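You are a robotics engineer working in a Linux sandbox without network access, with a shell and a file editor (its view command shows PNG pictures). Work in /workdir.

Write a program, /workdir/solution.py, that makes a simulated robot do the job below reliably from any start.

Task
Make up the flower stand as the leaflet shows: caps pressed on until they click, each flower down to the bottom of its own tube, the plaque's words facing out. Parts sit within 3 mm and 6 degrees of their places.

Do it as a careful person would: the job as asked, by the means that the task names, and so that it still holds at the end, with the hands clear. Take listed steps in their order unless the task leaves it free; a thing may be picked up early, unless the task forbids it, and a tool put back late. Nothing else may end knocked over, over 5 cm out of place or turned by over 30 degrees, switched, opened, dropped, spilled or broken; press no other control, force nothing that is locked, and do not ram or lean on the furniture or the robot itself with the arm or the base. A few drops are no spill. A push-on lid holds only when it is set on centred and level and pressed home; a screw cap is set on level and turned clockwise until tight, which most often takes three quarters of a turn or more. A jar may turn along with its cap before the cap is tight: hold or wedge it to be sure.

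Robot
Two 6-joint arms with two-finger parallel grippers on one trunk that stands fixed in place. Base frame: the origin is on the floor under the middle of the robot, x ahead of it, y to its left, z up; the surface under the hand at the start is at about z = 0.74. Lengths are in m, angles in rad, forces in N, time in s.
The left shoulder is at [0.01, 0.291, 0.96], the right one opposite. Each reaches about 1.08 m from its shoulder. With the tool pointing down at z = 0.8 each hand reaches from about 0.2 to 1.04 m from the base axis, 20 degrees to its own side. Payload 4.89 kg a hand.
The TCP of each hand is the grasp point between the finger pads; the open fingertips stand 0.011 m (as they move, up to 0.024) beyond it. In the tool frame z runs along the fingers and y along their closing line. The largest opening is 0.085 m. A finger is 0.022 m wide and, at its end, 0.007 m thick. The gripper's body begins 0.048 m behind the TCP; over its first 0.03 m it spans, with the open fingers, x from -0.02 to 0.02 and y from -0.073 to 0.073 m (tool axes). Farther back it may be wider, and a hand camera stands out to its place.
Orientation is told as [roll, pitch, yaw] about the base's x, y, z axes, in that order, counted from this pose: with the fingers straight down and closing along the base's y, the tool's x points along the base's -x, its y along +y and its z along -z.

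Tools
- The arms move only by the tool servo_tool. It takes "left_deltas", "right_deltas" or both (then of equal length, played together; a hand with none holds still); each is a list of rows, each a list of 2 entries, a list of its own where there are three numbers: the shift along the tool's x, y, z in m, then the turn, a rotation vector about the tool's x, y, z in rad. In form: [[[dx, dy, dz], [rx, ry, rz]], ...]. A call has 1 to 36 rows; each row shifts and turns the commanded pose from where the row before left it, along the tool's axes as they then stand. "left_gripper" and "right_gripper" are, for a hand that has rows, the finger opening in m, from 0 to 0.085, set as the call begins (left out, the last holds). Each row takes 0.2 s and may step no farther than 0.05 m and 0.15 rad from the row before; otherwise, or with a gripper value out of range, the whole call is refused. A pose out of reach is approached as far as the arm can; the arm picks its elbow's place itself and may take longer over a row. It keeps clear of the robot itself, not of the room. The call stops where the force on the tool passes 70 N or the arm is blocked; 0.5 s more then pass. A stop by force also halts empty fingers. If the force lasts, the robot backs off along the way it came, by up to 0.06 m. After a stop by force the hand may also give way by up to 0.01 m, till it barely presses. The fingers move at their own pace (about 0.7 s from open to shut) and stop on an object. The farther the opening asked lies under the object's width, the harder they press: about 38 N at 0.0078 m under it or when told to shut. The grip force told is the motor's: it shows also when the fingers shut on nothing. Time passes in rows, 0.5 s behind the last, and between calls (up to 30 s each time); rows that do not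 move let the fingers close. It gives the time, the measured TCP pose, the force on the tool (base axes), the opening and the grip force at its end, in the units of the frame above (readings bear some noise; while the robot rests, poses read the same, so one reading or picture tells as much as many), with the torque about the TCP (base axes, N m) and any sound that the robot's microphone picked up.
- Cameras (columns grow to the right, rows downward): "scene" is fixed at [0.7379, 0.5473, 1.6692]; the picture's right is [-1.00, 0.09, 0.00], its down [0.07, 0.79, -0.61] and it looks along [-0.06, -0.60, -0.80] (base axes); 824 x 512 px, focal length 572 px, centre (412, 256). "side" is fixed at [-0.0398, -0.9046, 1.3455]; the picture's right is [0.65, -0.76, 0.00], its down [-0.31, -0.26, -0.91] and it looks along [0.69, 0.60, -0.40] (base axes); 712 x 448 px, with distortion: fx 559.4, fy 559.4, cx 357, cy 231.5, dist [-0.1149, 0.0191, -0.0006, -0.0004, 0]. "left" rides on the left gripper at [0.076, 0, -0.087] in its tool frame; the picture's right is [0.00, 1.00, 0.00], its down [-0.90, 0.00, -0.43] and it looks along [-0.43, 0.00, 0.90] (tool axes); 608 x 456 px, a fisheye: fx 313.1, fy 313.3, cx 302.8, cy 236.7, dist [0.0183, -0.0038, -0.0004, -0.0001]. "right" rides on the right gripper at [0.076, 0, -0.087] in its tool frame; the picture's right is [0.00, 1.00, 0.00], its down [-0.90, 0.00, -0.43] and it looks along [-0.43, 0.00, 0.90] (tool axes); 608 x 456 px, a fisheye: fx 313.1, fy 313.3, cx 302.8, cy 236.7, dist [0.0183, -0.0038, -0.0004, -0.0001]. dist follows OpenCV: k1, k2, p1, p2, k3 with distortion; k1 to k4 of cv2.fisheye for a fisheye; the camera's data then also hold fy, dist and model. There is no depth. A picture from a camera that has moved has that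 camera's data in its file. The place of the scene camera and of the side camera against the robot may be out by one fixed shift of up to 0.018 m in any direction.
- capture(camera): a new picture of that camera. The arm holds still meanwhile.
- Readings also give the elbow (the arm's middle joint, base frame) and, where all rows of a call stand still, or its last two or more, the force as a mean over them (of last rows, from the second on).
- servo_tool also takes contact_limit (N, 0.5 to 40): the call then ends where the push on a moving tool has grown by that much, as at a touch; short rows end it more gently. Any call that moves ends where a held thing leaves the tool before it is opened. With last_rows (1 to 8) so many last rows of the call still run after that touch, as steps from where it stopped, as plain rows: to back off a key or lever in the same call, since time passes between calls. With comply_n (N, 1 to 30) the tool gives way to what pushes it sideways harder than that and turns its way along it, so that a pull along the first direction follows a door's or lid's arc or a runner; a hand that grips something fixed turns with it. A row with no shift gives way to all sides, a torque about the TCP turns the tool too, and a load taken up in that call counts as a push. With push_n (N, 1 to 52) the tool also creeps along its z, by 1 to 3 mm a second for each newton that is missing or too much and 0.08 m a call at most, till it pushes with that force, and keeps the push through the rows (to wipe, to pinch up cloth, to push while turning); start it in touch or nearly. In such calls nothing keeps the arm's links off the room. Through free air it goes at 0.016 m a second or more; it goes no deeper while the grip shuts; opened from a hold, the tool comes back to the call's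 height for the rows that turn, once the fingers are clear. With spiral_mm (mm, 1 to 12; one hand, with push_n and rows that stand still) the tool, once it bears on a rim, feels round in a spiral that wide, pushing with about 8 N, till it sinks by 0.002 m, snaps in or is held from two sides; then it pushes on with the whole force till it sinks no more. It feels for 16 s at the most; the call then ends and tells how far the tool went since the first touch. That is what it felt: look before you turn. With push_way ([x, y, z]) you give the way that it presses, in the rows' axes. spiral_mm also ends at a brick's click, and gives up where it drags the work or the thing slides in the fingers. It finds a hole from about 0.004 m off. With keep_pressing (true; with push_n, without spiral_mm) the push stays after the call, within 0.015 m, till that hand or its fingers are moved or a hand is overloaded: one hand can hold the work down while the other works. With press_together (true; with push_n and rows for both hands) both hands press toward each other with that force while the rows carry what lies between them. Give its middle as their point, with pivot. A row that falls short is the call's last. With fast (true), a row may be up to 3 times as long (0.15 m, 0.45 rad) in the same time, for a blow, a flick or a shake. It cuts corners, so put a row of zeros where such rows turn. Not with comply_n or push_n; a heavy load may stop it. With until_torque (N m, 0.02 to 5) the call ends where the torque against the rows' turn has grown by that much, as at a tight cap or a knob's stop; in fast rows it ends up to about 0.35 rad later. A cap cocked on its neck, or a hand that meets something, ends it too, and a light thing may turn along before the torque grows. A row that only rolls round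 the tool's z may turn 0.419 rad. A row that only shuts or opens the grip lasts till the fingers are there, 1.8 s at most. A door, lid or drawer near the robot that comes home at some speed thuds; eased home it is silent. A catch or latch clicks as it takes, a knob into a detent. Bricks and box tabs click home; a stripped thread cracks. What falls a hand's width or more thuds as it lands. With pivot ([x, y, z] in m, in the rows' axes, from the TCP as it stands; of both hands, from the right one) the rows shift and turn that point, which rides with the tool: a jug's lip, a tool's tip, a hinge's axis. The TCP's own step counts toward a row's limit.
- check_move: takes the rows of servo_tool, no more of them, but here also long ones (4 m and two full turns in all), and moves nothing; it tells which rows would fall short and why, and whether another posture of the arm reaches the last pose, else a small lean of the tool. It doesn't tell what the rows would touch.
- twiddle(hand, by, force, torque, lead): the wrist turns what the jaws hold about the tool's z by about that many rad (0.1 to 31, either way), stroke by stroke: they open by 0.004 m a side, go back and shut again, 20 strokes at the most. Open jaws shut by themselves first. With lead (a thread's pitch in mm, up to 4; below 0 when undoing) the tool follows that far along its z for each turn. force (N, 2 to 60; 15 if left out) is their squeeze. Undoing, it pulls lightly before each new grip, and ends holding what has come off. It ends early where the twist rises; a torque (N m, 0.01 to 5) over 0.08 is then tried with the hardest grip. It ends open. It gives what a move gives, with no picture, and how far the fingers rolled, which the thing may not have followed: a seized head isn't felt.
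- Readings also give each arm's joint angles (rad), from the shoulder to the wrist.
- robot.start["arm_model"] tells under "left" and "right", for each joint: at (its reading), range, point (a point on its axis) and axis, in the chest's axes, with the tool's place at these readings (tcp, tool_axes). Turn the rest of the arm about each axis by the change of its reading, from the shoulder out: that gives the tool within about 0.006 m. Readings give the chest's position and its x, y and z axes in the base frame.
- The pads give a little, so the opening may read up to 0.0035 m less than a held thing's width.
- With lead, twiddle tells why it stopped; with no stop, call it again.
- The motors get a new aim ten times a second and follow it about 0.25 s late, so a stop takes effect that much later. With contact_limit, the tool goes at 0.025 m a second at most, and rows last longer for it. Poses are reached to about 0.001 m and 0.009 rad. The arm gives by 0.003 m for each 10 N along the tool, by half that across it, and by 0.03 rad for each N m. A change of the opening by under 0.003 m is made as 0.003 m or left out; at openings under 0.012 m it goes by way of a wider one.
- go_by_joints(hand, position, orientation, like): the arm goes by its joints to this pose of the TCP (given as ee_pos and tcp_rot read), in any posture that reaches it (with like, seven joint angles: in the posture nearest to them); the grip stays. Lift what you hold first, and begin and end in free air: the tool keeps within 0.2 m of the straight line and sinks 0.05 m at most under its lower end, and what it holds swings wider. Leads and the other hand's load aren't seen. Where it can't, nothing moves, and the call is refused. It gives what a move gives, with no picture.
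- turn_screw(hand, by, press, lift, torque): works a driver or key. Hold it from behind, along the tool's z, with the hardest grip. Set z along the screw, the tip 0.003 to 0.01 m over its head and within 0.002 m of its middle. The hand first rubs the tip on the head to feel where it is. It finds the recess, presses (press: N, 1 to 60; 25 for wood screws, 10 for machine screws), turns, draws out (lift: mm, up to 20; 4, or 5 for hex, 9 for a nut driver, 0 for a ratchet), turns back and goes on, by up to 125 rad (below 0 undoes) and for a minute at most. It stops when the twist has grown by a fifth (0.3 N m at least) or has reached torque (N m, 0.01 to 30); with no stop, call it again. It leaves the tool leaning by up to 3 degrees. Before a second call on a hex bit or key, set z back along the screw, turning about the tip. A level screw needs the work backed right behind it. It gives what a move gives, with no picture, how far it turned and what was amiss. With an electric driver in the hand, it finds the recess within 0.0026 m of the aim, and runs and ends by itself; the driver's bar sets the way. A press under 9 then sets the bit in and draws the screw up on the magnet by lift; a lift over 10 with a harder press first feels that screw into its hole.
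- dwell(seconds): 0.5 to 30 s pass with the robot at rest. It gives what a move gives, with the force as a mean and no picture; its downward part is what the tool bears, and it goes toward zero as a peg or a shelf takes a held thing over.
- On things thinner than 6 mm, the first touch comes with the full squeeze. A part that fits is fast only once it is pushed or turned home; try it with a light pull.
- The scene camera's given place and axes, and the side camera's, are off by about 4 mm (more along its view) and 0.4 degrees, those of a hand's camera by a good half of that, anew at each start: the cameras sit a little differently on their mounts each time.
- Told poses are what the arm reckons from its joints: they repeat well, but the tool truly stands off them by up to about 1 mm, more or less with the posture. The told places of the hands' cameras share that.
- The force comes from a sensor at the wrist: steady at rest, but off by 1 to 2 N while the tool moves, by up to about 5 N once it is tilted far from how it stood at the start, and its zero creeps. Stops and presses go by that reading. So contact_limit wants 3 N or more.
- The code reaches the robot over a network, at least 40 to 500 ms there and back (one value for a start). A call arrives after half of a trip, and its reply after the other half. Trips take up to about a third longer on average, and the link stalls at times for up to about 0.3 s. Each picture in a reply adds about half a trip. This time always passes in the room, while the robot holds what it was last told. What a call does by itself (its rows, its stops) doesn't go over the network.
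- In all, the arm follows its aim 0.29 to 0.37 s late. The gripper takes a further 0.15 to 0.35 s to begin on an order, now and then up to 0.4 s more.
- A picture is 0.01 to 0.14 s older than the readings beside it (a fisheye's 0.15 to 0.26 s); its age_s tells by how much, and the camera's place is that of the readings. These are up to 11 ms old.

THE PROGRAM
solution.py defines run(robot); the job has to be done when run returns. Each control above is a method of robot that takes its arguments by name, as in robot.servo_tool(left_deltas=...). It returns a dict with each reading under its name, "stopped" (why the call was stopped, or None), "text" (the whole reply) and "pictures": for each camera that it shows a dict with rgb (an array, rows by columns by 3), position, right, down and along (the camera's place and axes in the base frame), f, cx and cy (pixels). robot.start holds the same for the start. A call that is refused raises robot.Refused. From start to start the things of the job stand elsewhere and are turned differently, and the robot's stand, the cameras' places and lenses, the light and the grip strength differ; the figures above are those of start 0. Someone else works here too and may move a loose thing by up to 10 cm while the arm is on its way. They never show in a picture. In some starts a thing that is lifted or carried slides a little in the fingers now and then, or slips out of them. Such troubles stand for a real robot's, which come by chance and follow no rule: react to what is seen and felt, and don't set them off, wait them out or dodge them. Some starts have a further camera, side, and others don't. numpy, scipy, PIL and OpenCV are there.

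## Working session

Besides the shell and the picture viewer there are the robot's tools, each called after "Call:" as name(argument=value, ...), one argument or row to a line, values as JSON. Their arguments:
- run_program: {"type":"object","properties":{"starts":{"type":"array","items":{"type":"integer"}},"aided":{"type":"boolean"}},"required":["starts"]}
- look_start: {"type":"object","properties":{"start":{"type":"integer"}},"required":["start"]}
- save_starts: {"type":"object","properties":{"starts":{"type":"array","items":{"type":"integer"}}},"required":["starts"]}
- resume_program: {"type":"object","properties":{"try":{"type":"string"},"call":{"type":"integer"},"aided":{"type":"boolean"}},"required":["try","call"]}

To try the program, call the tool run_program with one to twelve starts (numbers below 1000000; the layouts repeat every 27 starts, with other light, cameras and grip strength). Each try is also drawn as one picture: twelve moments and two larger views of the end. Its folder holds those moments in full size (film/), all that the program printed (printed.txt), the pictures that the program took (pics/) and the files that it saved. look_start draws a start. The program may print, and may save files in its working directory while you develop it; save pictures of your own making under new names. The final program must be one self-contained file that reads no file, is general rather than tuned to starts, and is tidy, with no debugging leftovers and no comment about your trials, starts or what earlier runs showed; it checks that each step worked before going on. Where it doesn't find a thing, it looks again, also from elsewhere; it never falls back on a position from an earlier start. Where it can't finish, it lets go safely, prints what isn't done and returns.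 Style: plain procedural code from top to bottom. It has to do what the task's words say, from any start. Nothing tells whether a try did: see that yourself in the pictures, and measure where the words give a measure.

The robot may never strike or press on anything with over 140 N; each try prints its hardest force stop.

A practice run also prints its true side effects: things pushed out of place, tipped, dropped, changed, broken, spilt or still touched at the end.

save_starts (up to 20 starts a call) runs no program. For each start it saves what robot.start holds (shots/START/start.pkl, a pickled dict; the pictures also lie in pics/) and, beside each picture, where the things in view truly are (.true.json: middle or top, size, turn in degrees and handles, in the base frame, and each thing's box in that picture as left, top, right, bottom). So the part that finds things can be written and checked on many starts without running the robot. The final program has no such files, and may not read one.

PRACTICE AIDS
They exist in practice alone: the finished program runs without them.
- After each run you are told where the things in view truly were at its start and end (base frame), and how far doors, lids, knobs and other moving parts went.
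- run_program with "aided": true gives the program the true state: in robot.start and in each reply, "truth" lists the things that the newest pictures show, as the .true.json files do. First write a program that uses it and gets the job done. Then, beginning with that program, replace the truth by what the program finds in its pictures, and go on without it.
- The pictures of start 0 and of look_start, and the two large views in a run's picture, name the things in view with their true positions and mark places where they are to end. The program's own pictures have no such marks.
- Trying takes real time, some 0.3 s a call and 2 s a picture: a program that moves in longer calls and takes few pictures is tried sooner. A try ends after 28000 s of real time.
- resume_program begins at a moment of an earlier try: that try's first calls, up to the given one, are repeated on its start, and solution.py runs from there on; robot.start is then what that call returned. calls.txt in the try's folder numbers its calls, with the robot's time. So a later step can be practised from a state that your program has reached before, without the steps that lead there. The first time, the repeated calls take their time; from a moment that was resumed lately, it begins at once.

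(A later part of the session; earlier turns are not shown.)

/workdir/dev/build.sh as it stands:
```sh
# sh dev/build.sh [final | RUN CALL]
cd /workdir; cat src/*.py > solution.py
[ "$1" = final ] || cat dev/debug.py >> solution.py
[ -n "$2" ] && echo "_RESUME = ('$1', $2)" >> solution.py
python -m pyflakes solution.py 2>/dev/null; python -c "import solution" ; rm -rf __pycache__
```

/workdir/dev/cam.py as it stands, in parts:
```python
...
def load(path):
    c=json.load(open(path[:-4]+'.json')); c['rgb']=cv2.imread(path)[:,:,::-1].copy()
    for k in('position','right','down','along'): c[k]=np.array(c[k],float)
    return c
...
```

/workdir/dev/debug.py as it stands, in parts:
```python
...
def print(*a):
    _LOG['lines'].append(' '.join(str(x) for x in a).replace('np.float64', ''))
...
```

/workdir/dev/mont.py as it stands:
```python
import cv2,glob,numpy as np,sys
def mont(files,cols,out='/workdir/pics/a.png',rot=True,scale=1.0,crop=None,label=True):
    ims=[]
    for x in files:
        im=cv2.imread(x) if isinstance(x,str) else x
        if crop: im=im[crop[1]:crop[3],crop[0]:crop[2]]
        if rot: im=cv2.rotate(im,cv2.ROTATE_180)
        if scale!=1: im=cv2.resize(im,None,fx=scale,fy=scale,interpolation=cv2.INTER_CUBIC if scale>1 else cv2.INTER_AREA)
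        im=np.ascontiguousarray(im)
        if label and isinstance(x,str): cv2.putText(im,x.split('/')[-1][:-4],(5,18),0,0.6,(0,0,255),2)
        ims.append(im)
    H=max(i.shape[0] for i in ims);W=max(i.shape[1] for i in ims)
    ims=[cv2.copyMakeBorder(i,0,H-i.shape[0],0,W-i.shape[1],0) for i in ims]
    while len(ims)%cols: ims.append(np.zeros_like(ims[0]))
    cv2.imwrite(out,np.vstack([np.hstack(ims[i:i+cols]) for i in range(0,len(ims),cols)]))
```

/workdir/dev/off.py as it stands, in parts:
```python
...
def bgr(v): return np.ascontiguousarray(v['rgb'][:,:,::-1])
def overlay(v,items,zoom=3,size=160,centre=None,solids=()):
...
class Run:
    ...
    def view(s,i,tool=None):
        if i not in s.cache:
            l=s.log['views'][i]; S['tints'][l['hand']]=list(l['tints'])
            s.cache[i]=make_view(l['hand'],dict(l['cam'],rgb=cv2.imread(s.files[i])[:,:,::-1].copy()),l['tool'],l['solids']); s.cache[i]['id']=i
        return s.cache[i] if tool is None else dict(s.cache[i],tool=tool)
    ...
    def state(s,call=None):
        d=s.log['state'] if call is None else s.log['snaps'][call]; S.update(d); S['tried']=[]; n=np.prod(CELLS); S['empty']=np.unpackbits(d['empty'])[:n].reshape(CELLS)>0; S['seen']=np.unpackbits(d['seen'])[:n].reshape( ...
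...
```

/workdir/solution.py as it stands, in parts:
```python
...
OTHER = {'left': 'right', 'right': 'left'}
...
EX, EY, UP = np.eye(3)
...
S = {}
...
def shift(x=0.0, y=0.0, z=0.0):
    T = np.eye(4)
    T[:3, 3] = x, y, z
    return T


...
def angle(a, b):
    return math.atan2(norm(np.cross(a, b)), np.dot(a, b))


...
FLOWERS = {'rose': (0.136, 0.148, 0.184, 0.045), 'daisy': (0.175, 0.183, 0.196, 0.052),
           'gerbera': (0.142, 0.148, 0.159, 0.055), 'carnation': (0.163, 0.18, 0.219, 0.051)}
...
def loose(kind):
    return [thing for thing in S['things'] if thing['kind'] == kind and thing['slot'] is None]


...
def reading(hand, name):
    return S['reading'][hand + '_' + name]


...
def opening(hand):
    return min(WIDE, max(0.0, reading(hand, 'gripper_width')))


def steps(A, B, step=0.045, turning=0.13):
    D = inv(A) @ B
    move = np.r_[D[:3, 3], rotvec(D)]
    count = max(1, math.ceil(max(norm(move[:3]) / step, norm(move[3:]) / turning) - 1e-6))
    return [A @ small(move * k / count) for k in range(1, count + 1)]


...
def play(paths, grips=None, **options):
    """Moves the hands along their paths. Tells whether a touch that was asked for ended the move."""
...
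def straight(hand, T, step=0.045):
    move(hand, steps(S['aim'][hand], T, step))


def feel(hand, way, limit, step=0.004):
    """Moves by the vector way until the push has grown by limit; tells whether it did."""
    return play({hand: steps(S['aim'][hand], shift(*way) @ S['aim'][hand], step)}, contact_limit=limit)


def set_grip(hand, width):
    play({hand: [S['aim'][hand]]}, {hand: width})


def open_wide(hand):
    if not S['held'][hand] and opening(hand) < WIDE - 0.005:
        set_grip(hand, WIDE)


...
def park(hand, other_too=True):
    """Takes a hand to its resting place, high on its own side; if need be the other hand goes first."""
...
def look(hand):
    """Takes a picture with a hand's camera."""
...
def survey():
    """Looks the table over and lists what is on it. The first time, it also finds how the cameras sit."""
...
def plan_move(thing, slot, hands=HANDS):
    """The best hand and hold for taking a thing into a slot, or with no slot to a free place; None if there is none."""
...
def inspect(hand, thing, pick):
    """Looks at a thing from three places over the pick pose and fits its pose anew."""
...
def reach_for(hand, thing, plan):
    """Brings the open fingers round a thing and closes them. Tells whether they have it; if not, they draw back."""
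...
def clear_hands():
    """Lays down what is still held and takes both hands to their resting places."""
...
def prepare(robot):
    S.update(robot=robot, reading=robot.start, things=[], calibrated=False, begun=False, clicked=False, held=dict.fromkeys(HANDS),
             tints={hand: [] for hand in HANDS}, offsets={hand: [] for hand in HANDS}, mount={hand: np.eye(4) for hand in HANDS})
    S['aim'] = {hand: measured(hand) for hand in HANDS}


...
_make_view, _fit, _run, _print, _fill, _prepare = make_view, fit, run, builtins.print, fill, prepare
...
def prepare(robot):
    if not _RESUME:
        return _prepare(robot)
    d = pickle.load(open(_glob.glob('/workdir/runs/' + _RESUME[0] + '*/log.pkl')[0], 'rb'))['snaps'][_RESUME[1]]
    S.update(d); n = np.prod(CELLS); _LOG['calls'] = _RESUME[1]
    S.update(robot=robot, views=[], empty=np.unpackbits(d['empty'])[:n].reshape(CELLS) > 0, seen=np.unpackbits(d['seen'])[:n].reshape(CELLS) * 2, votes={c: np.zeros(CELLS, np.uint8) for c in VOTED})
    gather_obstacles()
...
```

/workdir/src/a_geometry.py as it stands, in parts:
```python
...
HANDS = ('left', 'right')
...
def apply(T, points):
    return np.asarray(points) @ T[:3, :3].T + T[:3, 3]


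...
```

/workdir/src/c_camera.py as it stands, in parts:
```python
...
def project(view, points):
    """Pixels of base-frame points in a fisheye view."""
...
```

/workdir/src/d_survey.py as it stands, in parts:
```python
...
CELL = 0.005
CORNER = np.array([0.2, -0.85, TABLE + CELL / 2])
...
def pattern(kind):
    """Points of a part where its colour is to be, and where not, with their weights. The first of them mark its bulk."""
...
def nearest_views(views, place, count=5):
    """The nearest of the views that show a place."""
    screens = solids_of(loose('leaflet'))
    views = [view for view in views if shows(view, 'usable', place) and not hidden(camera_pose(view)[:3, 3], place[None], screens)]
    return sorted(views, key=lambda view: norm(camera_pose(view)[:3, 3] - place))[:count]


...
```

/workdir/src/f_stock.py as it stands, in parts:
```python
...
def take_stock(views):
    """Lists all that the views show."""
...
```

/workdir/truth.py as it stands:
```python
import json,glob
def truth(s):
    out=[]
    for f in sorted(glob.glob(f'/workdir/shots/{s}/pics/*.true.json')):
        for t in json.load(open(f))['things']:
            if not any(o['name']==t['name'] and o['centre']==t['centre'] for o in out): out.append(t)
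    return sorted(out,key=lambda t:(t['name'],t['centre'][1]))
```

View /workdir/pics/a.png

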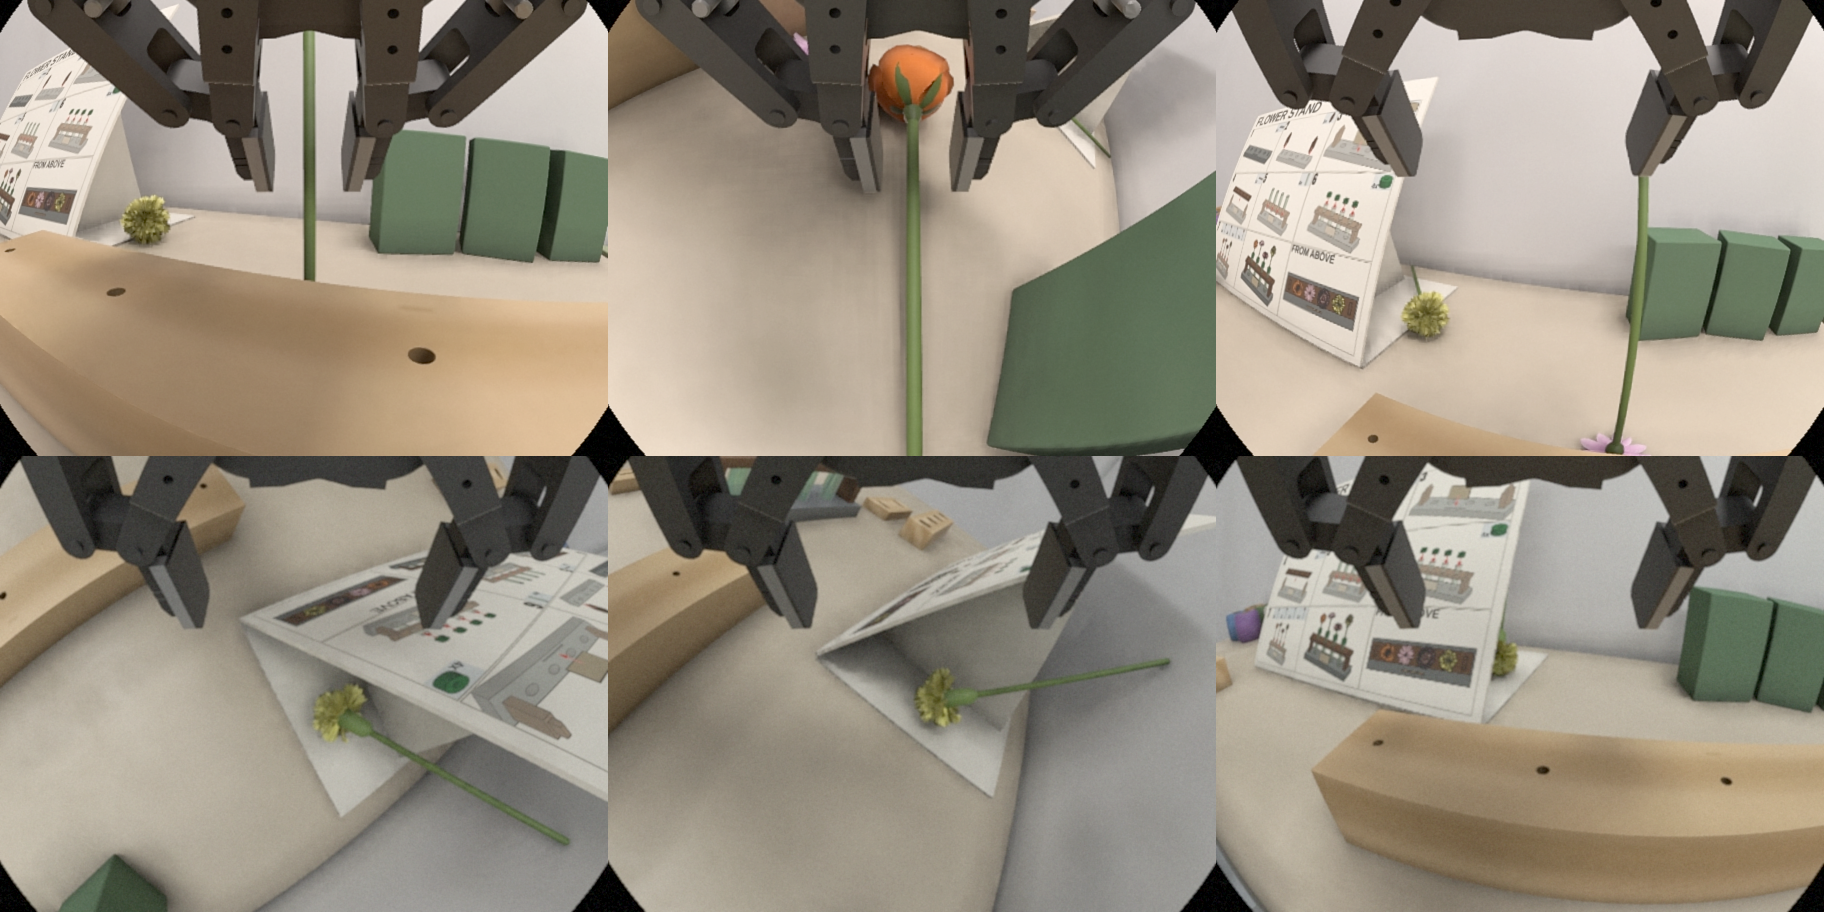

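```bash
cd /workdir; ls dev; cat > dev/exp20.py <<'E'
def pinches(kind):
    stem, neck, length, width = FLOWERS[kind]
    return [(EY, width, (neck + length) / 2 * UP, 0.012, range(30, 100, 15), 0.0)]
def close_on(hand, kind, width):
    out = []
    for w in np.arange(width + 0.006, 0.012, -0.001):
        set_grip(hand, w + 0.006); set_grip(hand, w)
        f = reading(hand, 'gripper_force')
        out.append('%.0f/%.1f/%.1f' % (w * 1e3, opening(hand) * 1e3, f))
        if f > 2.5:
            break
    play({hand: [S['aim'][hand]] * 3})
    _print(kind, ' '.join(out[-7:]), '| then', round(opening(hand) * 1e3, 1), reading(hand, 'gripper_force'))
    look(hand)
    return f > 2.5
def _run(robot):
    prepare(robot); survey(); S['tried'] = []
    for kind in FLOWERS:
        for thing in loose(kind):
            try:
                plan = plan_move(thing, None)
                if not plan:
                    _print(kind, 'no plan'); continue
                hand = plan['hand']; park(OTHER[hand]); inspect(hand, thing, plan['pick'])
                plan = plan_move(thing, None, [hand])
                if plan and reach_for(hand, thing, plan):
                    A = S['aim'][hand]
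                    play({hand: steps(A, shift(z=0.04) @ A, 0.005) + [shift(z=0.04) @ A] * 3})
                    _print('  lifted', round(np.degrees(angle(A[:3, 2], thing['T'][:3, 2]))), round(opening(hand) * 1e3, 1), reading(hand, 'gripper_force')); look(hand)
                    feel(hand, -0.04 * UP, 3)
                    set_grip(hand, plan['opening']); straight(hand, shift(z=0.05) @ A)
            except Trouble as t:
                _print(kind, t); open_wide(hand); straight(hand, shift(z=0.05) @ S['aim'][hand])
    clear_hands()
E
sh dev/build.sh; cat dev/exp20.py >> solution.py; python -c "import solution"; rm -rf __pycache__
```

```text
base.py
build.sh
cal1.py
cam.py
col1.py
col2.py
col3.py
collect.py
debug.py
exp1.py
exp10.py
exp11.py
exp12.py
exp2.py
exp3.py
exp4.py
exp5.py
exp6.py
exp7.py
exp8.py
exp9.py
fit.py
helpers.py
kin.py
m1.py
mont.py
off.py
solution_043.py
stats.py
sub.py
t1.py
t2.py
t3.py
t4.py
t5.py
t6.py
t_stock.py
```

Call:
run_program(
  starts=[1,2,3,4],
)

```text
start 1: the program ran to its end; ended at 337 s after 209 calls; force stops 0; side effects: none; picture: runs/044_start1/film.png
truly, at the start (base frame, m): slate stand base middle [0.62, -0.053, 0.752], turned -87.0 degrees; stand post middle [0.693, 0.451, 0.78], turned -114.0 degrees; stand post middle [0.351, 0.169, 0.78], turned 3.0 degrees; top rail middle [0.509, 0.01, 0.746], turned -96.0 degrees; water tube middle [0.744, 0.383, 0.805], turned -87.0 degrees; short rose middle [0.469, -0.274, 0.752], turned 167.0 degrees; water tube middle [0.747, 0.323, 0.805], turned -87.0 degrees; short daisy middle [0.849, -0.434, 0.754], turned 180.0 degrees; water tube middle [0.751, 0.263, 0.805], turned -87.0 degrees; short gerbera middle [0.682, -0.548, 0.755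], turned -24.0 degrees; water tube middle [0.754, 0.204, 0.805], turned -87.0 degrees; short carnation middle [0.617, -0.471, 0.754], turned 177.0 degrees; gift plaque middle [0.595, -0.29, 0.772], turned -83.0 degrees; tube cap middle [0.664, 0.36, 0.747], turned 157.0 degrees; tube cap middle [0.526, 0.214, 0.747], turned -156.0 degrees; tube cap middle [0.429, 0.064, 0.747], turned 3.0 degrees
truly, at the end (base frame, m): slate stand base middle [0.62, -0.053, 0.752], turned -87.0 degrees; stand post middle [0.693, 0.451, 0.78], turned -114.0 degrees; stand post middle [0.351, 0.169, 0.78], turned 3.0 degrees; top rail middle [0.509, 0.01, 0.746], turned -96.0 degrees; water tube middle [0.744, 0.383, 0.805], turned -87.0 degrees; short rose middle [0.47, -0.274, 0.752], turned 167.0 degrees; water tube middle [0.747, 0.323, 0.805], turned -87.0 degrees; short daisy middle [0.849, -0.434, 0.754], turned -179.0 degrees; water tube middle [0.751, 0.263, 0.805], turned -87.0 degrees; short gerbera middle [0.682, -0.549, 0.755], turned -23.0 degrees; water tube middle [0.754, 0.204, 0.805], turned -87.0 degrees; short carnation middle [0.617, -0.471, 0.754], turned 176.0 degrees; gift plaque middle [0.595, -0.29, 0.772], turned -83.0 degrees; tube cap middle [0.664, 0.36, 0.747], turned 157.0 degrees; tube cap middle [0.526, 0.214, 0.747], turned -156.0 degrees; tube cap middle [0.429, 0.064, 0.747], turned 3.0 degrees
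rose 49/49.6/0.0 48/48.4/0.2 47/47.6/0.4 46/45.9/0.8 45/45.6/1.4 44/44.0/1.4 43/42.3/2.7 | then 42.3 2.7
  lifted 90 42.0 2.7
daisy stopped in row 1 (right hand): the held thing left the tool
gerbera 55/55.2/0.7 54/54.3/0.6 53/52.4/1.3 52/52.4/1.4 51/50.4/1.6 50/50.4/1.8 49/47.6/3.1 | then 47.6 3.0
  lifted 105 47.6 2.7
carnation stopped in row 1 (right hand): the held thing left the tool
placed 0 cpu 32 MB 320 |

start 2: the program ran to its end; ended at 324 s after 199 calls; force stops 0; side effects: none; picture: runs/044_start2/film.png
truly, at the start (base frame, m): slate stand base middle [0.607, 0.053, 0.752], turned -92.0 degrees; stand post middle [0.502, 0.438, 0.78], turned -102.0 degrees; stand post middle [0.569, 0.26, 0.78], turned -161.0 degrees; top rail middle [0.471, -0.04, 0.746], turned 86.0 degrees; water tube middle [0.739, 0.38, 0.805], turned -84.0 degrees; short rose middle [0.485, -0.211, 0.752], turned -73.0 degrees; water tube middle [0.744, 0.321, 0.805], turned -84.0 degrees; short daisy middle [0.861, -0.454, 0.754], turned -169.0 degrees; water tube middle [0.75, 0.261, 0.805], turned -84.0 degrees; short gerbera middle [0.547, -0.412, 0.755], turned 141.0 degrees; water tube middle [0.756, 0.201, 0.805], turned -84.0 degrees; short carnation middle [0.759, -0.07, 0.754], turned -151.0 degrees; gift plaque middle [0.616, -0.211, 0.772], turned -103.0 degrees; tube cap middle [0.469, 0.362, 0.747], turned -115.0 degrees; tube cap middle [0.51, 0.213, 0.747], turned -31.0 degrees; tube cap middle [0.829, 0.43, 0.747], turned 90.0 degrees
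truly, at the end (base frame, m): slate stand base middle [0.607, 0.053, 0.752], turned -92.0 degrees; stand post middle [0.502, 0.438, 0.78], turned -102.0 degrees; stand post middle [0.569, 0.26, 0.78], turned -161.0 degrees; top rail middle [0.471, -0.04, 0.746], turned 86.0 degrees; water tube middle [0.739, 0.38, 0.805], turned -84.0 degrees; short rose middle [0.484, -0.21, 0.752], turned -72.0 degrees; water tube middle [0.744, 0.321, 0.805], turned -84.0 degrees; short daisy middle [0.862, -0.454, 0.754], turned -169.0 degrees; water tube middle [0.75, 0.261, 0.805], turned -84.0 degrees; short gerbera middle [0.547, -0.411, 0.755], turned 141.0 degrees; water tube middle [0.756, 0.201, 0.805], turned -84.0 degrees; short carnation middle [0.759, -0.07, 0.754], turned -151.0 degrees; gift plaque middle [0.616, -0.211, 0.772], turned -103.0 degrees; tube cap middle [0.469, 0.362, 0.747], turned -115.0 degrees; tube cap middle [0.51, 0.213, 0.747], turned -31.0 degrees; tube cap middle [0.829, 0.43, 0.747], turned 90.0 degrees
rose 48/48.3/0.1 47/47.7/0.2 46/45.1/1.6 45/45.1/1.1 44/44.8/1.0 43/44.0/1.5 42/42.9/2.7 | then 42.9 2.4
  lifted 90 42.9 2.2
daisy stopped in row 1 (right hand): the held thing left the tool
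gerbera stopped in row 1 (right hand): the held thing left the tool
carnation stopped in row 1 (right hand): the held thing left the tool
placed 0 cpu 29 MB 320 |

start 3: the program ran to its end; ended at 313 s after 191 calls; force stops 0; side effects: none; picture: runs/044_start3/film.png
truly, at the start (base frame, m): slate stand base middle [0.61, -0.057, 0.752], turned -91.0 degrees; stand post middle [0.9, 0.21, 0.78], turned 128.0 degrees; stand post middle [0.461, 0.308, 0.78], turned -32.0 degrees; top rail middle [0.428, -0.222, 0.746], turned 72.0 degrees; water tube middle [0.746, 0.319, 0.805], turned -96.0 degrees; short rose middle [0.578, -0.464, 0.752], turned -100.0 degrees; water tube middle [0.74, 0.259, 0.805], turned -96.0 degrees; short daisy middle [0.858, -0.438, 0.754], turned 2.0 degrees; water tube middle [0.734, 0.199, 0.805], turned -96.0 degrees; short gerbera middle [0.806, -0.381, 0.755], turned 77.0 degrees; water tube middle [0.728, 0.14, 0.805], turned -96.0 degrees; short carnation middle [0.757, -0.163, 0.755], turned 143.0 degrees; gift plaque middle [0.549, -0.336, 0.772], turned -100.0 degrees; tube cap middle [0.773, -0.048, 0.747], turned 85.0 degrees; tube cap middle [0.695, -0.083, 0.747], turned 59.0 degrees; tube cap middle [0.489, -0.011, 0.747], turned -1.0 degrees
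truly, at the end (base frame, m): slate stand base middle [0.61, -0.057, 0.752], turned -91.0 degrees; stand post middle [0.9, 0.21, 0.78], turned 128.0 degrees; stand post middle [0.461, 0.308, 0.78], turned -32.0 degrees; top rail middle [0.428, -0.222, 0.746], turned 72.0 degrees; water tube middle [0.746, 0.319, 0.805], turned -96.0 degrees; short rose middle [0.578, -0.462, 0.752], turned -99.0 degrees; water tube middle [0.74, 0.259, 0.805], turned -96.0 degrees; short daisy middle [0.859, -0.438, 0.754], turned 1.0 degrees; water tube middle [0.734, 0.199, 0.805], turned -96.0 degrees; short gerbera middle [0.824, -0.383, 0.755], turned 54.0 degrees; water tube middle [0.728, 0.14, 0.805], turned -96.0 degrees; short carnation middle [0.757, -0.17, 0.755], turned 141.0 degrees; gift plaque middle [0.549, -0.336, 0.772], turned -100.0 degrees; tube cap middle [0.768, -0.042, 0.747], turned 84.0 degrees; tube cap middle [0.695, -0.083, 0.747], turned 59.0 degrees; tube cap middle [0.489, -0.011, 0.747], turned -1.0 degrees
rose stopped in row 1 (right hand): the held thing left the tool
daisy stopped in row 1 (right hand): the held thing left the tool
gerbera 61/62.4/2.9 | then 62.4 3.1
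  lifted 150 61.2 0.0
carnation stopped in row 1 (left hand): the held thing left the tool
placed 0 cpu 32 MB 318 |

start 4: the program ran to its end; ended at 181 s after 121 calls; force stops 0; side effects: none; picture: runs/044_start4/film.png
truly, at the start (base frame, m): slate stand base middle [0.759, 0.016, 0.752], turned -89.0 degrees; stand post middle [0.908, 0.166, 0.78], turned 176.0 degrees; stand post middle [0.545, 0.169, 0.78], turned -86.0 degrees; top rail middle [0.651, -0.088, 0.746], turned 98.0 degrees; water tube middle [0.903, 0.445, 0.805], turned -90.0 degrees; short rose middle [0.883, -0.099, 0.752], turned 43.0 degrees; water tube middle [0.903, 0.385, 0.805], turned -90.0 degrees; short daisy middle [0.91, -0.461, 0.754], turned 144.0 degrees; water tube middle [0.902, 0.325, 0.805], turned -90.0 degrees; short gerbera middle [0.743, -0.448, 0.755], turned 148.0 degrees; water tube middle [0.902, 0.265, 0.805], turned -90.0 degrees; short carnation middle [1.02, -0.338, 0.754], turned -162.0 degrees; gift plaque middle [0.747, -0.258, 0.772], turned -76.0 degrees; tube cap middle [0.6, 0.114, 0.747], turned 16.0 degrees; tube cap middle [0.644, 0.174, 0.747], turned -90.0 degrees; tube cap middle [0.975, 0.3, 0.747], turned 23.0 degrees
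truly, at the end (base frame, m): slate stand base middle [0.759, 0.016, 0.752], turned -89.0 degrees; stand post middle [0.908, 0.166, 0.78], turned 176.0 degrees; stand post middle [0.545, 0.169, 0.78], turned -86.0 degrees; top rail middle [0.651, -0.088, 0.746], turned 98.0 degrees; water tube middle [0.903, 0.445, 0.805], turned -90.0 degrees; short rose middle [0.883, -0.099, 0.752], turned 43.0 degrees; water tube middle [0.903, 0.385, 0.805], turned -90.0 degrees; short daisy middle [0.91, -0.461, 0.754], turned 144.0 degrees; water tube middle [0.902, 0.325, 0.805], turned -90.0 degrees; short gerbera middle [0.743, -0.448, 0.755], turned 149.0 degrees; water tube middle [0.902, 0.265, 0.805], turned -90.0 degrees; short carnation middle [1.02, -0.338, 0.754], turned -163.0 degrees; gift plaque middle [0.747, -0.258, 0.772], turned -76.0 degrees; tube cap middle [0.6, 0.114, 0.747], turned 16.0 degrees; tube cap middle [0.644, 0.174, 0.747], turned -90.0 degrees; tube cap middle [0.975, 0.3, 0.747], turned 23.0 degrees
rose no plan
daisy no plan
gerbera stopped in row 1 (right hand): the held thing left the tool
carnation stopped in row 1 (right hand): the held thing left the tool
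placed 0 cpu 27 MB 322 |
```

```bash
cd /workdir
cat > /tmp/a.py <<'E'
exec(open('/workdir/dev/off.py').read())
for s in (1,2,3,4):
    R=Run('044_start%d'%s)
    out=[]
    for m in R.log['moves']:
        g=[(k,v) for k,v in m['opts'].items() if 'gripper' in k]
        if g:
            h=g[0][0].split('_')[0]; r=m['r']
            if r[h+'_gripper_force']>0.35 and g[0][1]>0 or r['stopped']: out.append('L%d %.0f/%.1f/%.1f%s'%(m['line'],g[0][1]*1e3,r[h+'_gripper_width']*1e3,r[h+'_gripper_force'],'!' if r['stopped'] else ''))
    print(s,' '.join(out)); print([l for l in R.log['lines'] if 'look' in l])
E
python /tmp/a.py
```

```text
1 L8 47/47.6/0.4 L8 46/45.9/0.8 L8 45/45.6/1.4 L8 44/44.0/1.4 L8 43/42.3/2.7 L12 53/53.2/0.4 L12 51/50.7/1.5 L12 50/49.3/1.1 L12 49/50.1/2.1 L12 48/49.3/1.4! L15 55/55.2/0.7 L15 54/54.3/0.6 L15 53/52.4/1.3 L15 52/52.4/1.4 L15 51/50.4/1.6 L15 50/50.4/1.8 L15 49/47.6/3.1 L19 51/51.5/0.4 L19 50/50.4/0.6!
['  look rose 0.93 [ 0.9 15.8]', '  look daisy 0.97 [ 0.5 11.3]', '  look gerbera 0.87 [1.1 1.9]', '  look carnation 0.96 [0.7 7.9]']
2 L8 46/45.1/1.6 L8 45/45.1/1.1 L8 44/44.8/1.0 L8 43/44.0/1.5 L8 42/42.9/2.7 L12 51/51.5/0.9 L12 50/55.2/1.6! L15 55/55.2/0.4 L15 54/54.4/0.4 L15 53/53.6/0.8 L15 52/52.0/1.1! L18 50/49.9/0.4 L18 49/49.3/0.7 L18 48/48.8/1.6 L18 47/49.3/0.0!
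['  look rose 0.96 [1.6 2.9]', '  look daisy 0.97 [0.9 2.5]', '  look gerbera 0.97 [1.3 5.4]', '  look carnation 0.95 [0.4 4.1]']
3 L8 47/47.6/0.4 L8 46/46.4/1.5 L8 45/45.6/1.5 L8 44/44.8/1.0 L8 43/41.6/20.2 L11 53/53.6/0.6 L11 52/50.8/1.7 L11 51/50.4/1.4 L11 50/50.4/1.5! L14 67/67.2/0.5 L14 61/62.4/2.9 L19 48/48.0/0.6 L19 47/47.2/0.7 L19 46/46.4/0.9 L19 45/46.0/1.7 L19 44/44.4/1.4!
['  look rose 0.92 [1.9 1.8]', '  look daisy 0.96 [ 2.5 11.2]', '  look gerbera 0.93 [ 2.1 18.7]', '  look carnation 0.92 [0.7 6.3]']
4 L8 54/54.2/0.6 L8 53/53.6/0.9 L8 52/56.3/1.2! L11 51/51.1/0.7 L11 50/50.4/1.2 L11 49/49.7/0.5 L11 48/42.0/9.3!
['  look gerbera 0.93 [1.9 2.1]', '  look carnation 0.98 [ 0.5 16.2]']
```

```bash
cd /workdir; grep -v "  base \[" runs/043_start38/log.txt | sed 's/  */ /g' | cut -c1-110 | head -12; cat > /tmp/a.py <<'E'
exec(open('/workdir/dev/off.py').read())
R=Run('043_start38'); R.state()
L=R.log['views']; print([ (i,L[i]['line']) for i in range(34)])
n=max(i for i in range(40) if L[i]['line']<=6)+1
views=[R.view(i) for i in range(n)]
S['things']=[]; S['dbg']=[]
t=time.time(); take_stock(views); print(n,time.time()-t)
for d in S['dbg']:
    if d[0]=='carnation': print(d[:4],d[4][:3,3],d[4][:3,2])
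T=pickle.load(open('/tmp/carn_043_start38.pkl','rb')); print(T)
for colour,pts,w in pattern('carnation'):
    print(colour,w,ndimage.map_coordinates(S['votes'][colour],((apply(T,pts)-CORNER)/CELL).T,np.float32,order=1,mode='nearest').round())
print(ndimage.map_coordinates(S['seen'],((apply(T,pattern('carnation')[1][1])-CORNER)/CELL).T,order=0,mode='nearest'))
ims=[overlay(v,[('carnation',T)],2,240,apply(T,(0,0,0.12))) for v in nearest_views(views,apply(T,(0,0,0.1)),8)]
mont(ims,4)
E
python /tmp/a.py
```

```text
0 base found 0.94
1 base found 0.99
2 missing ['carnation']
3 base found 1.0
4 missing ['carnation']
5 base found 0.99
6 missing ['carnation']
7 FILL 0 post call 83 t 195
8 look post 0.89 [ 0.9 17.1]
9 plan left 0.02 [0.472 0.104 0.808] 0 0.042 [0. 0. 1.]
10 there 84 0.92
11 grip 17.8 36.7
[(0, 0), (1, 0), (2, 0), (3, 0), (4, 0), (5, 0), (6, 0), (7, 0), (8, 0), (9, 0), (10, 0), (11, 0), (12, 3), (13, 3), (14, 3), (15, 3), (16, 3), (17, 3), (18, 5), (19, 5), (20, 5), (21, 5), (22, 5), (23, 5), (24, 5), (25, 5), (26, 5), (27, 5), (28, 5), (29, 5), (30, 8), (31, 8), (32, 8), (33, 10)]
  base found 0.99
  missing ['carnation']
30 14.094622135162354
('carnation', True, 0.35, np.float64(0.7)) [ 1.19 -0.01  0.74] [-0.78 -0.62  0.11]
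('carnation', True, 0.35, np.float64(0.7)) [ 1.19 -0.02  0.74] [-0.78 -0.62  0.11]
[[ 0.14 -0.62 -0.78  1.19]
 [ 0.01  0.78 -0.62 -0.01]
 [ 0.99  0.08  0.11  0.74]
 [ 0.    0.    0.    1.  ]]
carnation 1.0 [12.  5. 12. 11. 10. 14. 12. 13. 15. 12. 12. 12. 14. 12. 12. 11. 10. 12. 12. 12.]
stem 1.0 [ 0.  0.  0. 10. 26. 24. 33. 37. 34. 32. 32. 33. 32. 33. 33. 32. 32. 32. 31. 29. 27. 28. 38. 37. 32. 27. 20. 20. 10.  0.]
stem -1.0 [ 0.  0.  0.  0.  0. 13.  0. 26.  0.  0. 14.  3. 15.  0.  0. 11.  3. 16.  1.  0. 11.  0.  6.  0.  7. 14.  4.  2.  2. 15.]
[0 0 1 1 3 3 4 4 5 5 5 5 5 5 5 5 5 5 5 6 6 6 6 6 8 8 9 9 9 9]
```

View /workdir/pics/a.png

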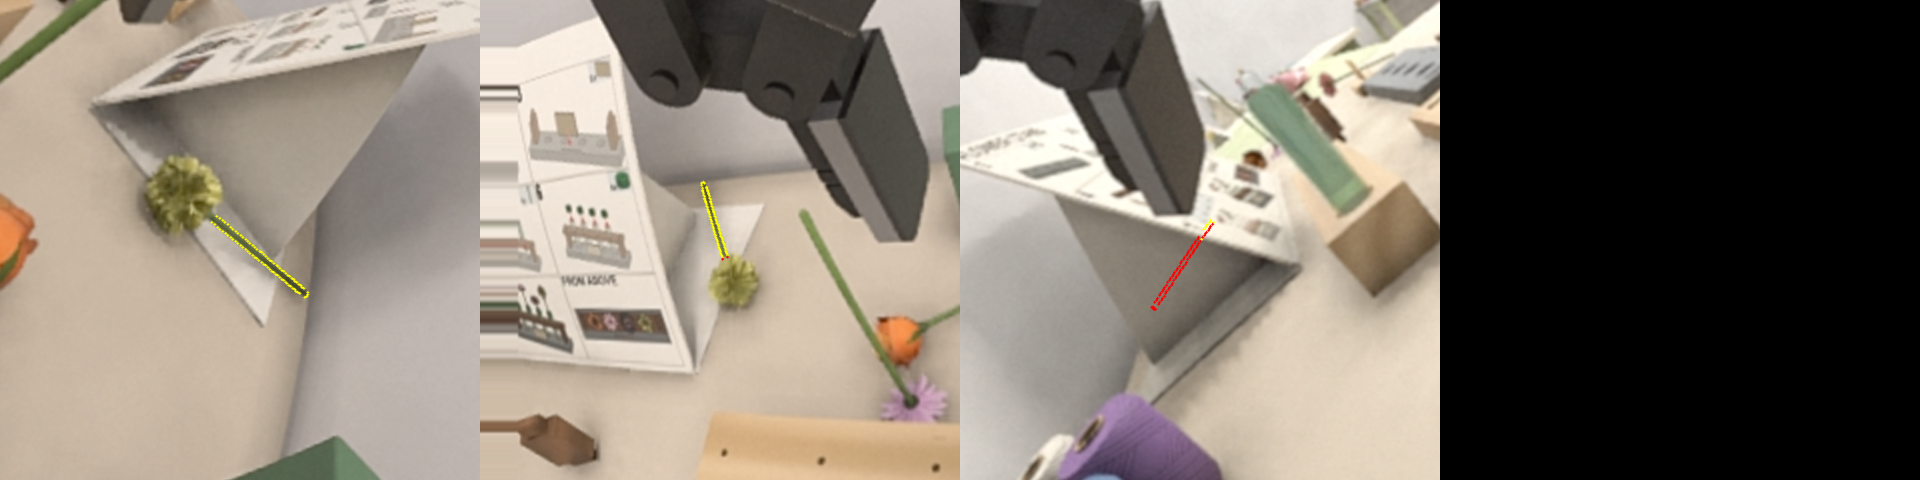

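```bash
cd /workdir; cat > /tmp/a.py <<'E'
exec(open('/workdir/dev/off.py').read())
ims=[]
for run,ids in (('043_start38',(18,170)),('041_start41',(22,23))):
    R=Run(run); R.state()
    B=loose('backdrop')[0]['T']
    for i in ids:
        v=R.view(i); im=cv2.resize((255*(bgr(v)/255.)**0.7).astype(np.uint8),None,fx=1.5,fy=1.5)
        def line(a,b,c):
            p=(project(v,apply(B,np.linspace(a,b,30)))*1.5).round().astype(np.int32); cv2.polylines(im,[p],False,c,1)
        x=0.125
        for z in (0,0.05,0.1,0.15,0.2): line((x,0,z),(x,0.2,z),(0,0,255))
        for y in (0,0.05,0.1,0.15,0.2): line((x,y,0),(x,y,0.2),(255,0,0))
        ims.append(im)
mont(ims,2)
E
python /tmp/a.py
```

```text
(no output)
```

View /workdir/pics/a.png

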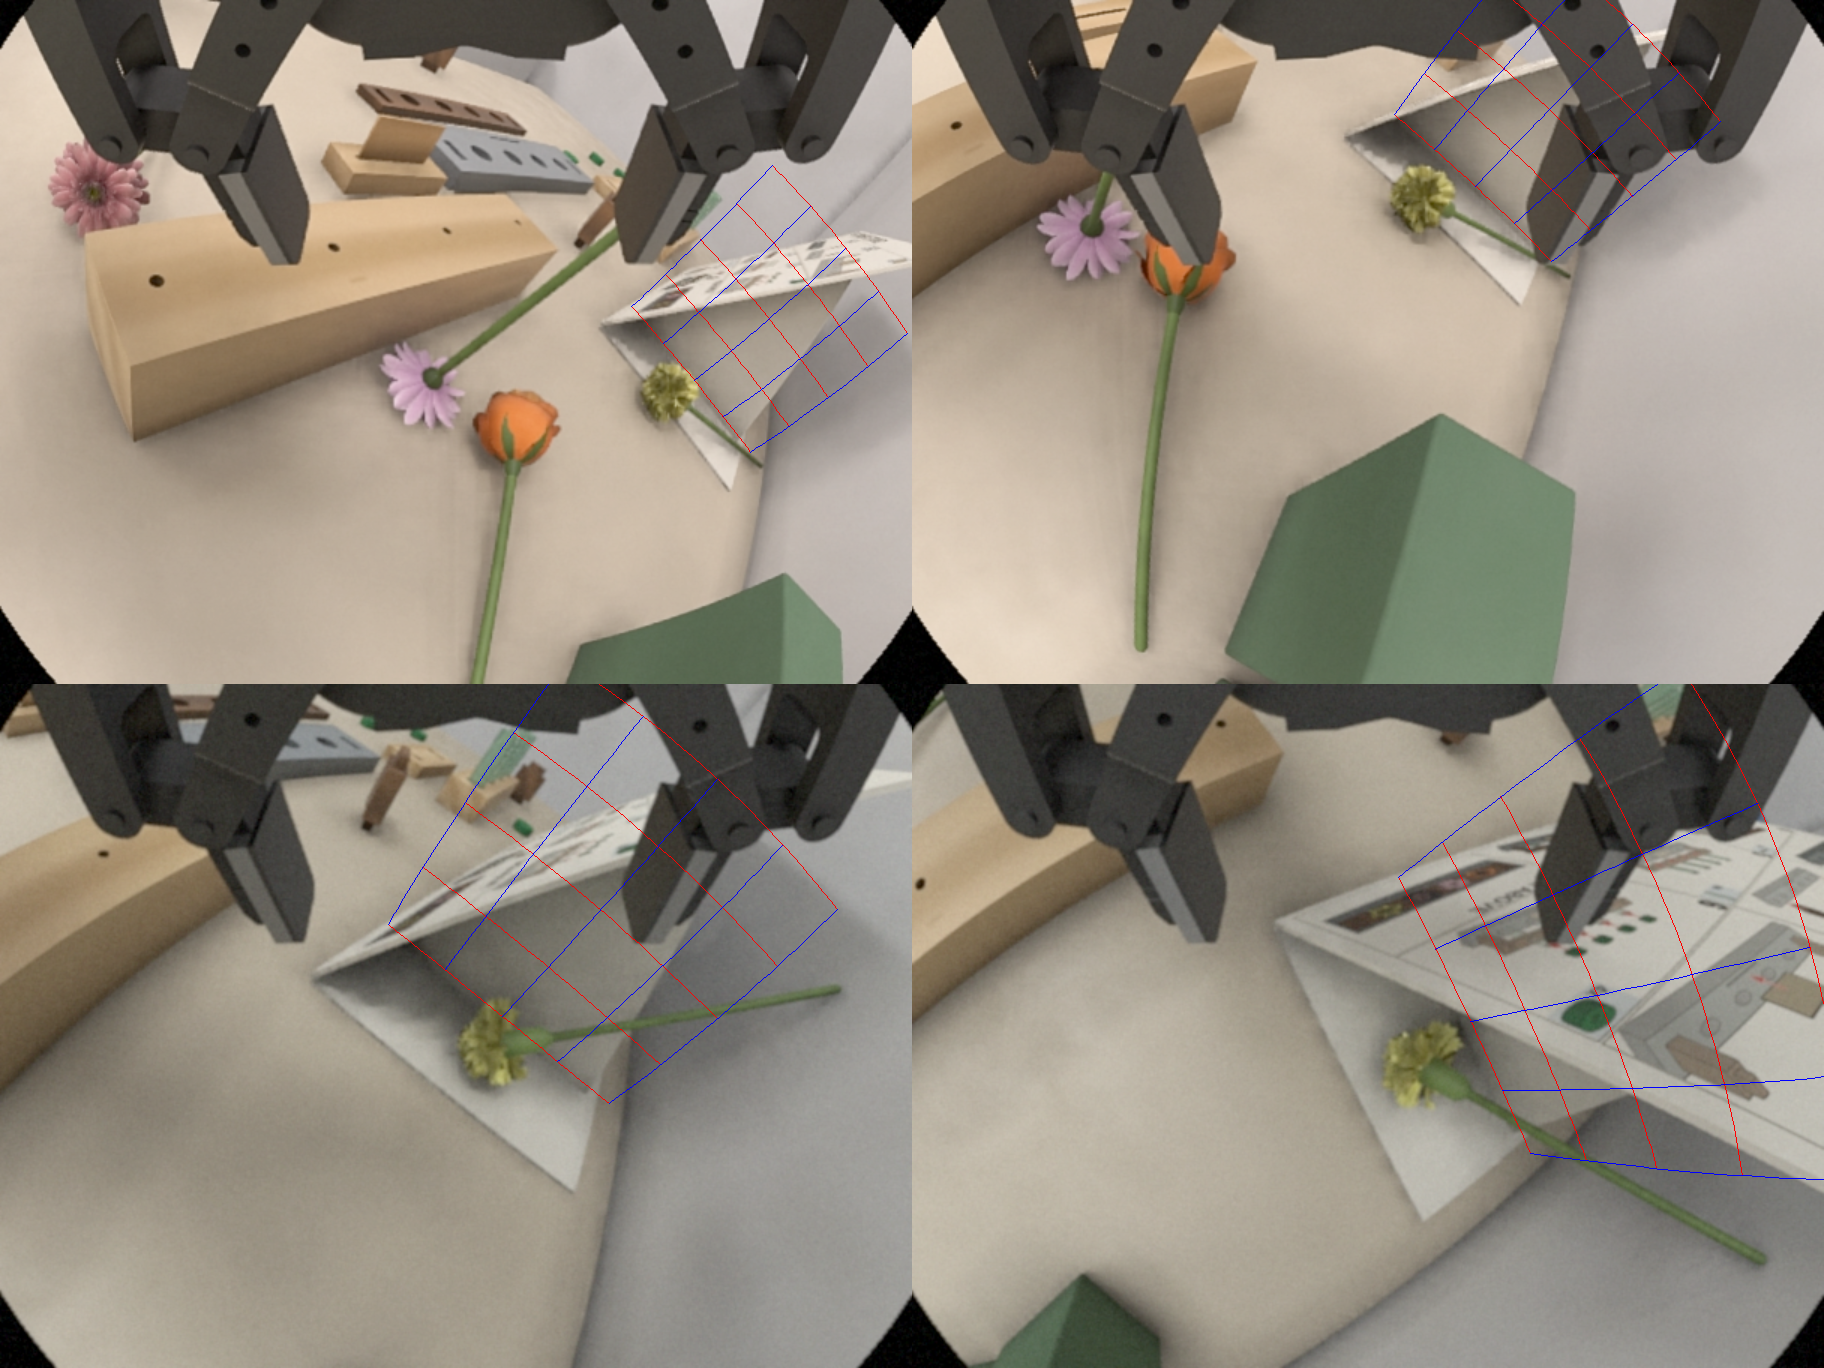

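```bash
cd /workdir; cat > /tmp/a.py <<'E'
exec(open('/workdir/dev/off.py').read())
for s in (4,3,2):
    R=Run('044_start%d'%s); M=R.log['moves']
    for i,m in enumerate(M):
        if m['r']['stopped'] and 'left the tool' in m['r']['stopped']:
            print(s,[(round(list(x['opts'].values())[0]*1e3,1) if x['opts'] else None,[round(x['r'][h+'_gripper_width']*1e3,1) for h in HANDS if x['rows'][h]],[x['r'][h+'_gripper_force'] for h in HANDS if x['rows'][h]],x['r']['time']) for x in M[i-3:i+2]])
            last=m
print(last['r']['text'][:600])
E
python /tmp/a.py
```

```text
4 [(59.0, [59.2], [0.0], 117.1), (53.0, [53.6], [0.9], 118.2), (58.0, [58.4], [0.0], 119.4), (52.0, [56.3], [1.2], 121.1), (85.0, [85.1], [0.0], 122.6)]
4 [(55.0, [55.3], [0.1], 164.8), (49.0, [49.7], [0.5], 166.1), (54.0, [54.2], [0.1], 167.2), (48.0, [42.0], [9.3], 169.5), (85.0, [85.1], [0.0], 170.8)]
3 [(44.0, [44.8], [1.0], 131.1), (49.0, [49.6], [0.2], 132.6), (43.0, [41.6], [20.2], 134.0), (None, [45.2], [4.6], 134.8), (85.0, [84.8], [0.0], 137.1)]
3 [(57.0, [57.6], [0.0], 180.2), (51.0, [50.4], [1.4], 181.8), (56.0, [56.4], [0.0], 183.1), (50.0, [50.4], [1.5], 185.4), (85.0, [85.2], [0.0], 187.0)]
3 [(51.0, [51.6], [0.1], 295.1), (45.0, [46.0], [1.7], 296.5), (50.0, [50.0], [0.0], 297.8), (44.0, [44.4], [1.4], 300.1), (85.0, [85.2], [0.0], 301.8)]
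2 [(57.0, [57.3], [0.2], 195.5), (51.0, [51.5], [0.9], 197.0), (56.0, [56.3], [0.1], 198.3), (50.0, [55.2], [1.6], 200.6), (85.0, [85.1], [0.1], 202.3)]
2 [(59.0, [59.2], [0.1], 250.1), (53.0, [53.6], [0.8], 251.6), (58.0, [58.4], [0.0], 252.9), (52.0, [52.0], [1.1], 254.9), (85.0, [84.8], [0.0], 256.6)]
2 [(54.0, [54.1], [0.1], 308.7), (48.0, [48.8], [1.6], 310.1), (53.0, [53.1], [0.1], 311.6), (47.0, [49.3], [0.0], 314.2), (85.0, [85.1], [0.1], 315.9)]
time: 314.2
left_ee_pos: [0.3394, 0.5602, 1.1005]
left_tcp_rot: [0.002, -0.002, 0.005]
left_force: [0.3, 0.5, 0.6]
left_mean force: [0.11, 0.44, 0.52]
left_moment: [-0.06, 0.06, 0.0]
left_gripper_width: 0.0851
left_gripper_force: 0.0
left_joint angles: [-0.908, -0.517, 0.0, 2.054, 1.541, 1.571, -0.902]
left_elbow: [-0.064, 0.2501, 1.3289]
right_ee_pos: [0.7228, 0.0113, 0.7727]
right_tcp_rot: [0.002, -0.112, 1.956]
right_force: [-0.3, 0.1, 0.4]
right_mean force: [-0.63, -0.09, 1.35]
right_moment: [-0.05, -0.05, 0.02]
right_gripper_width: 0.0493
right_gripper_force: 0.0
right_joint angles: [0.37
```

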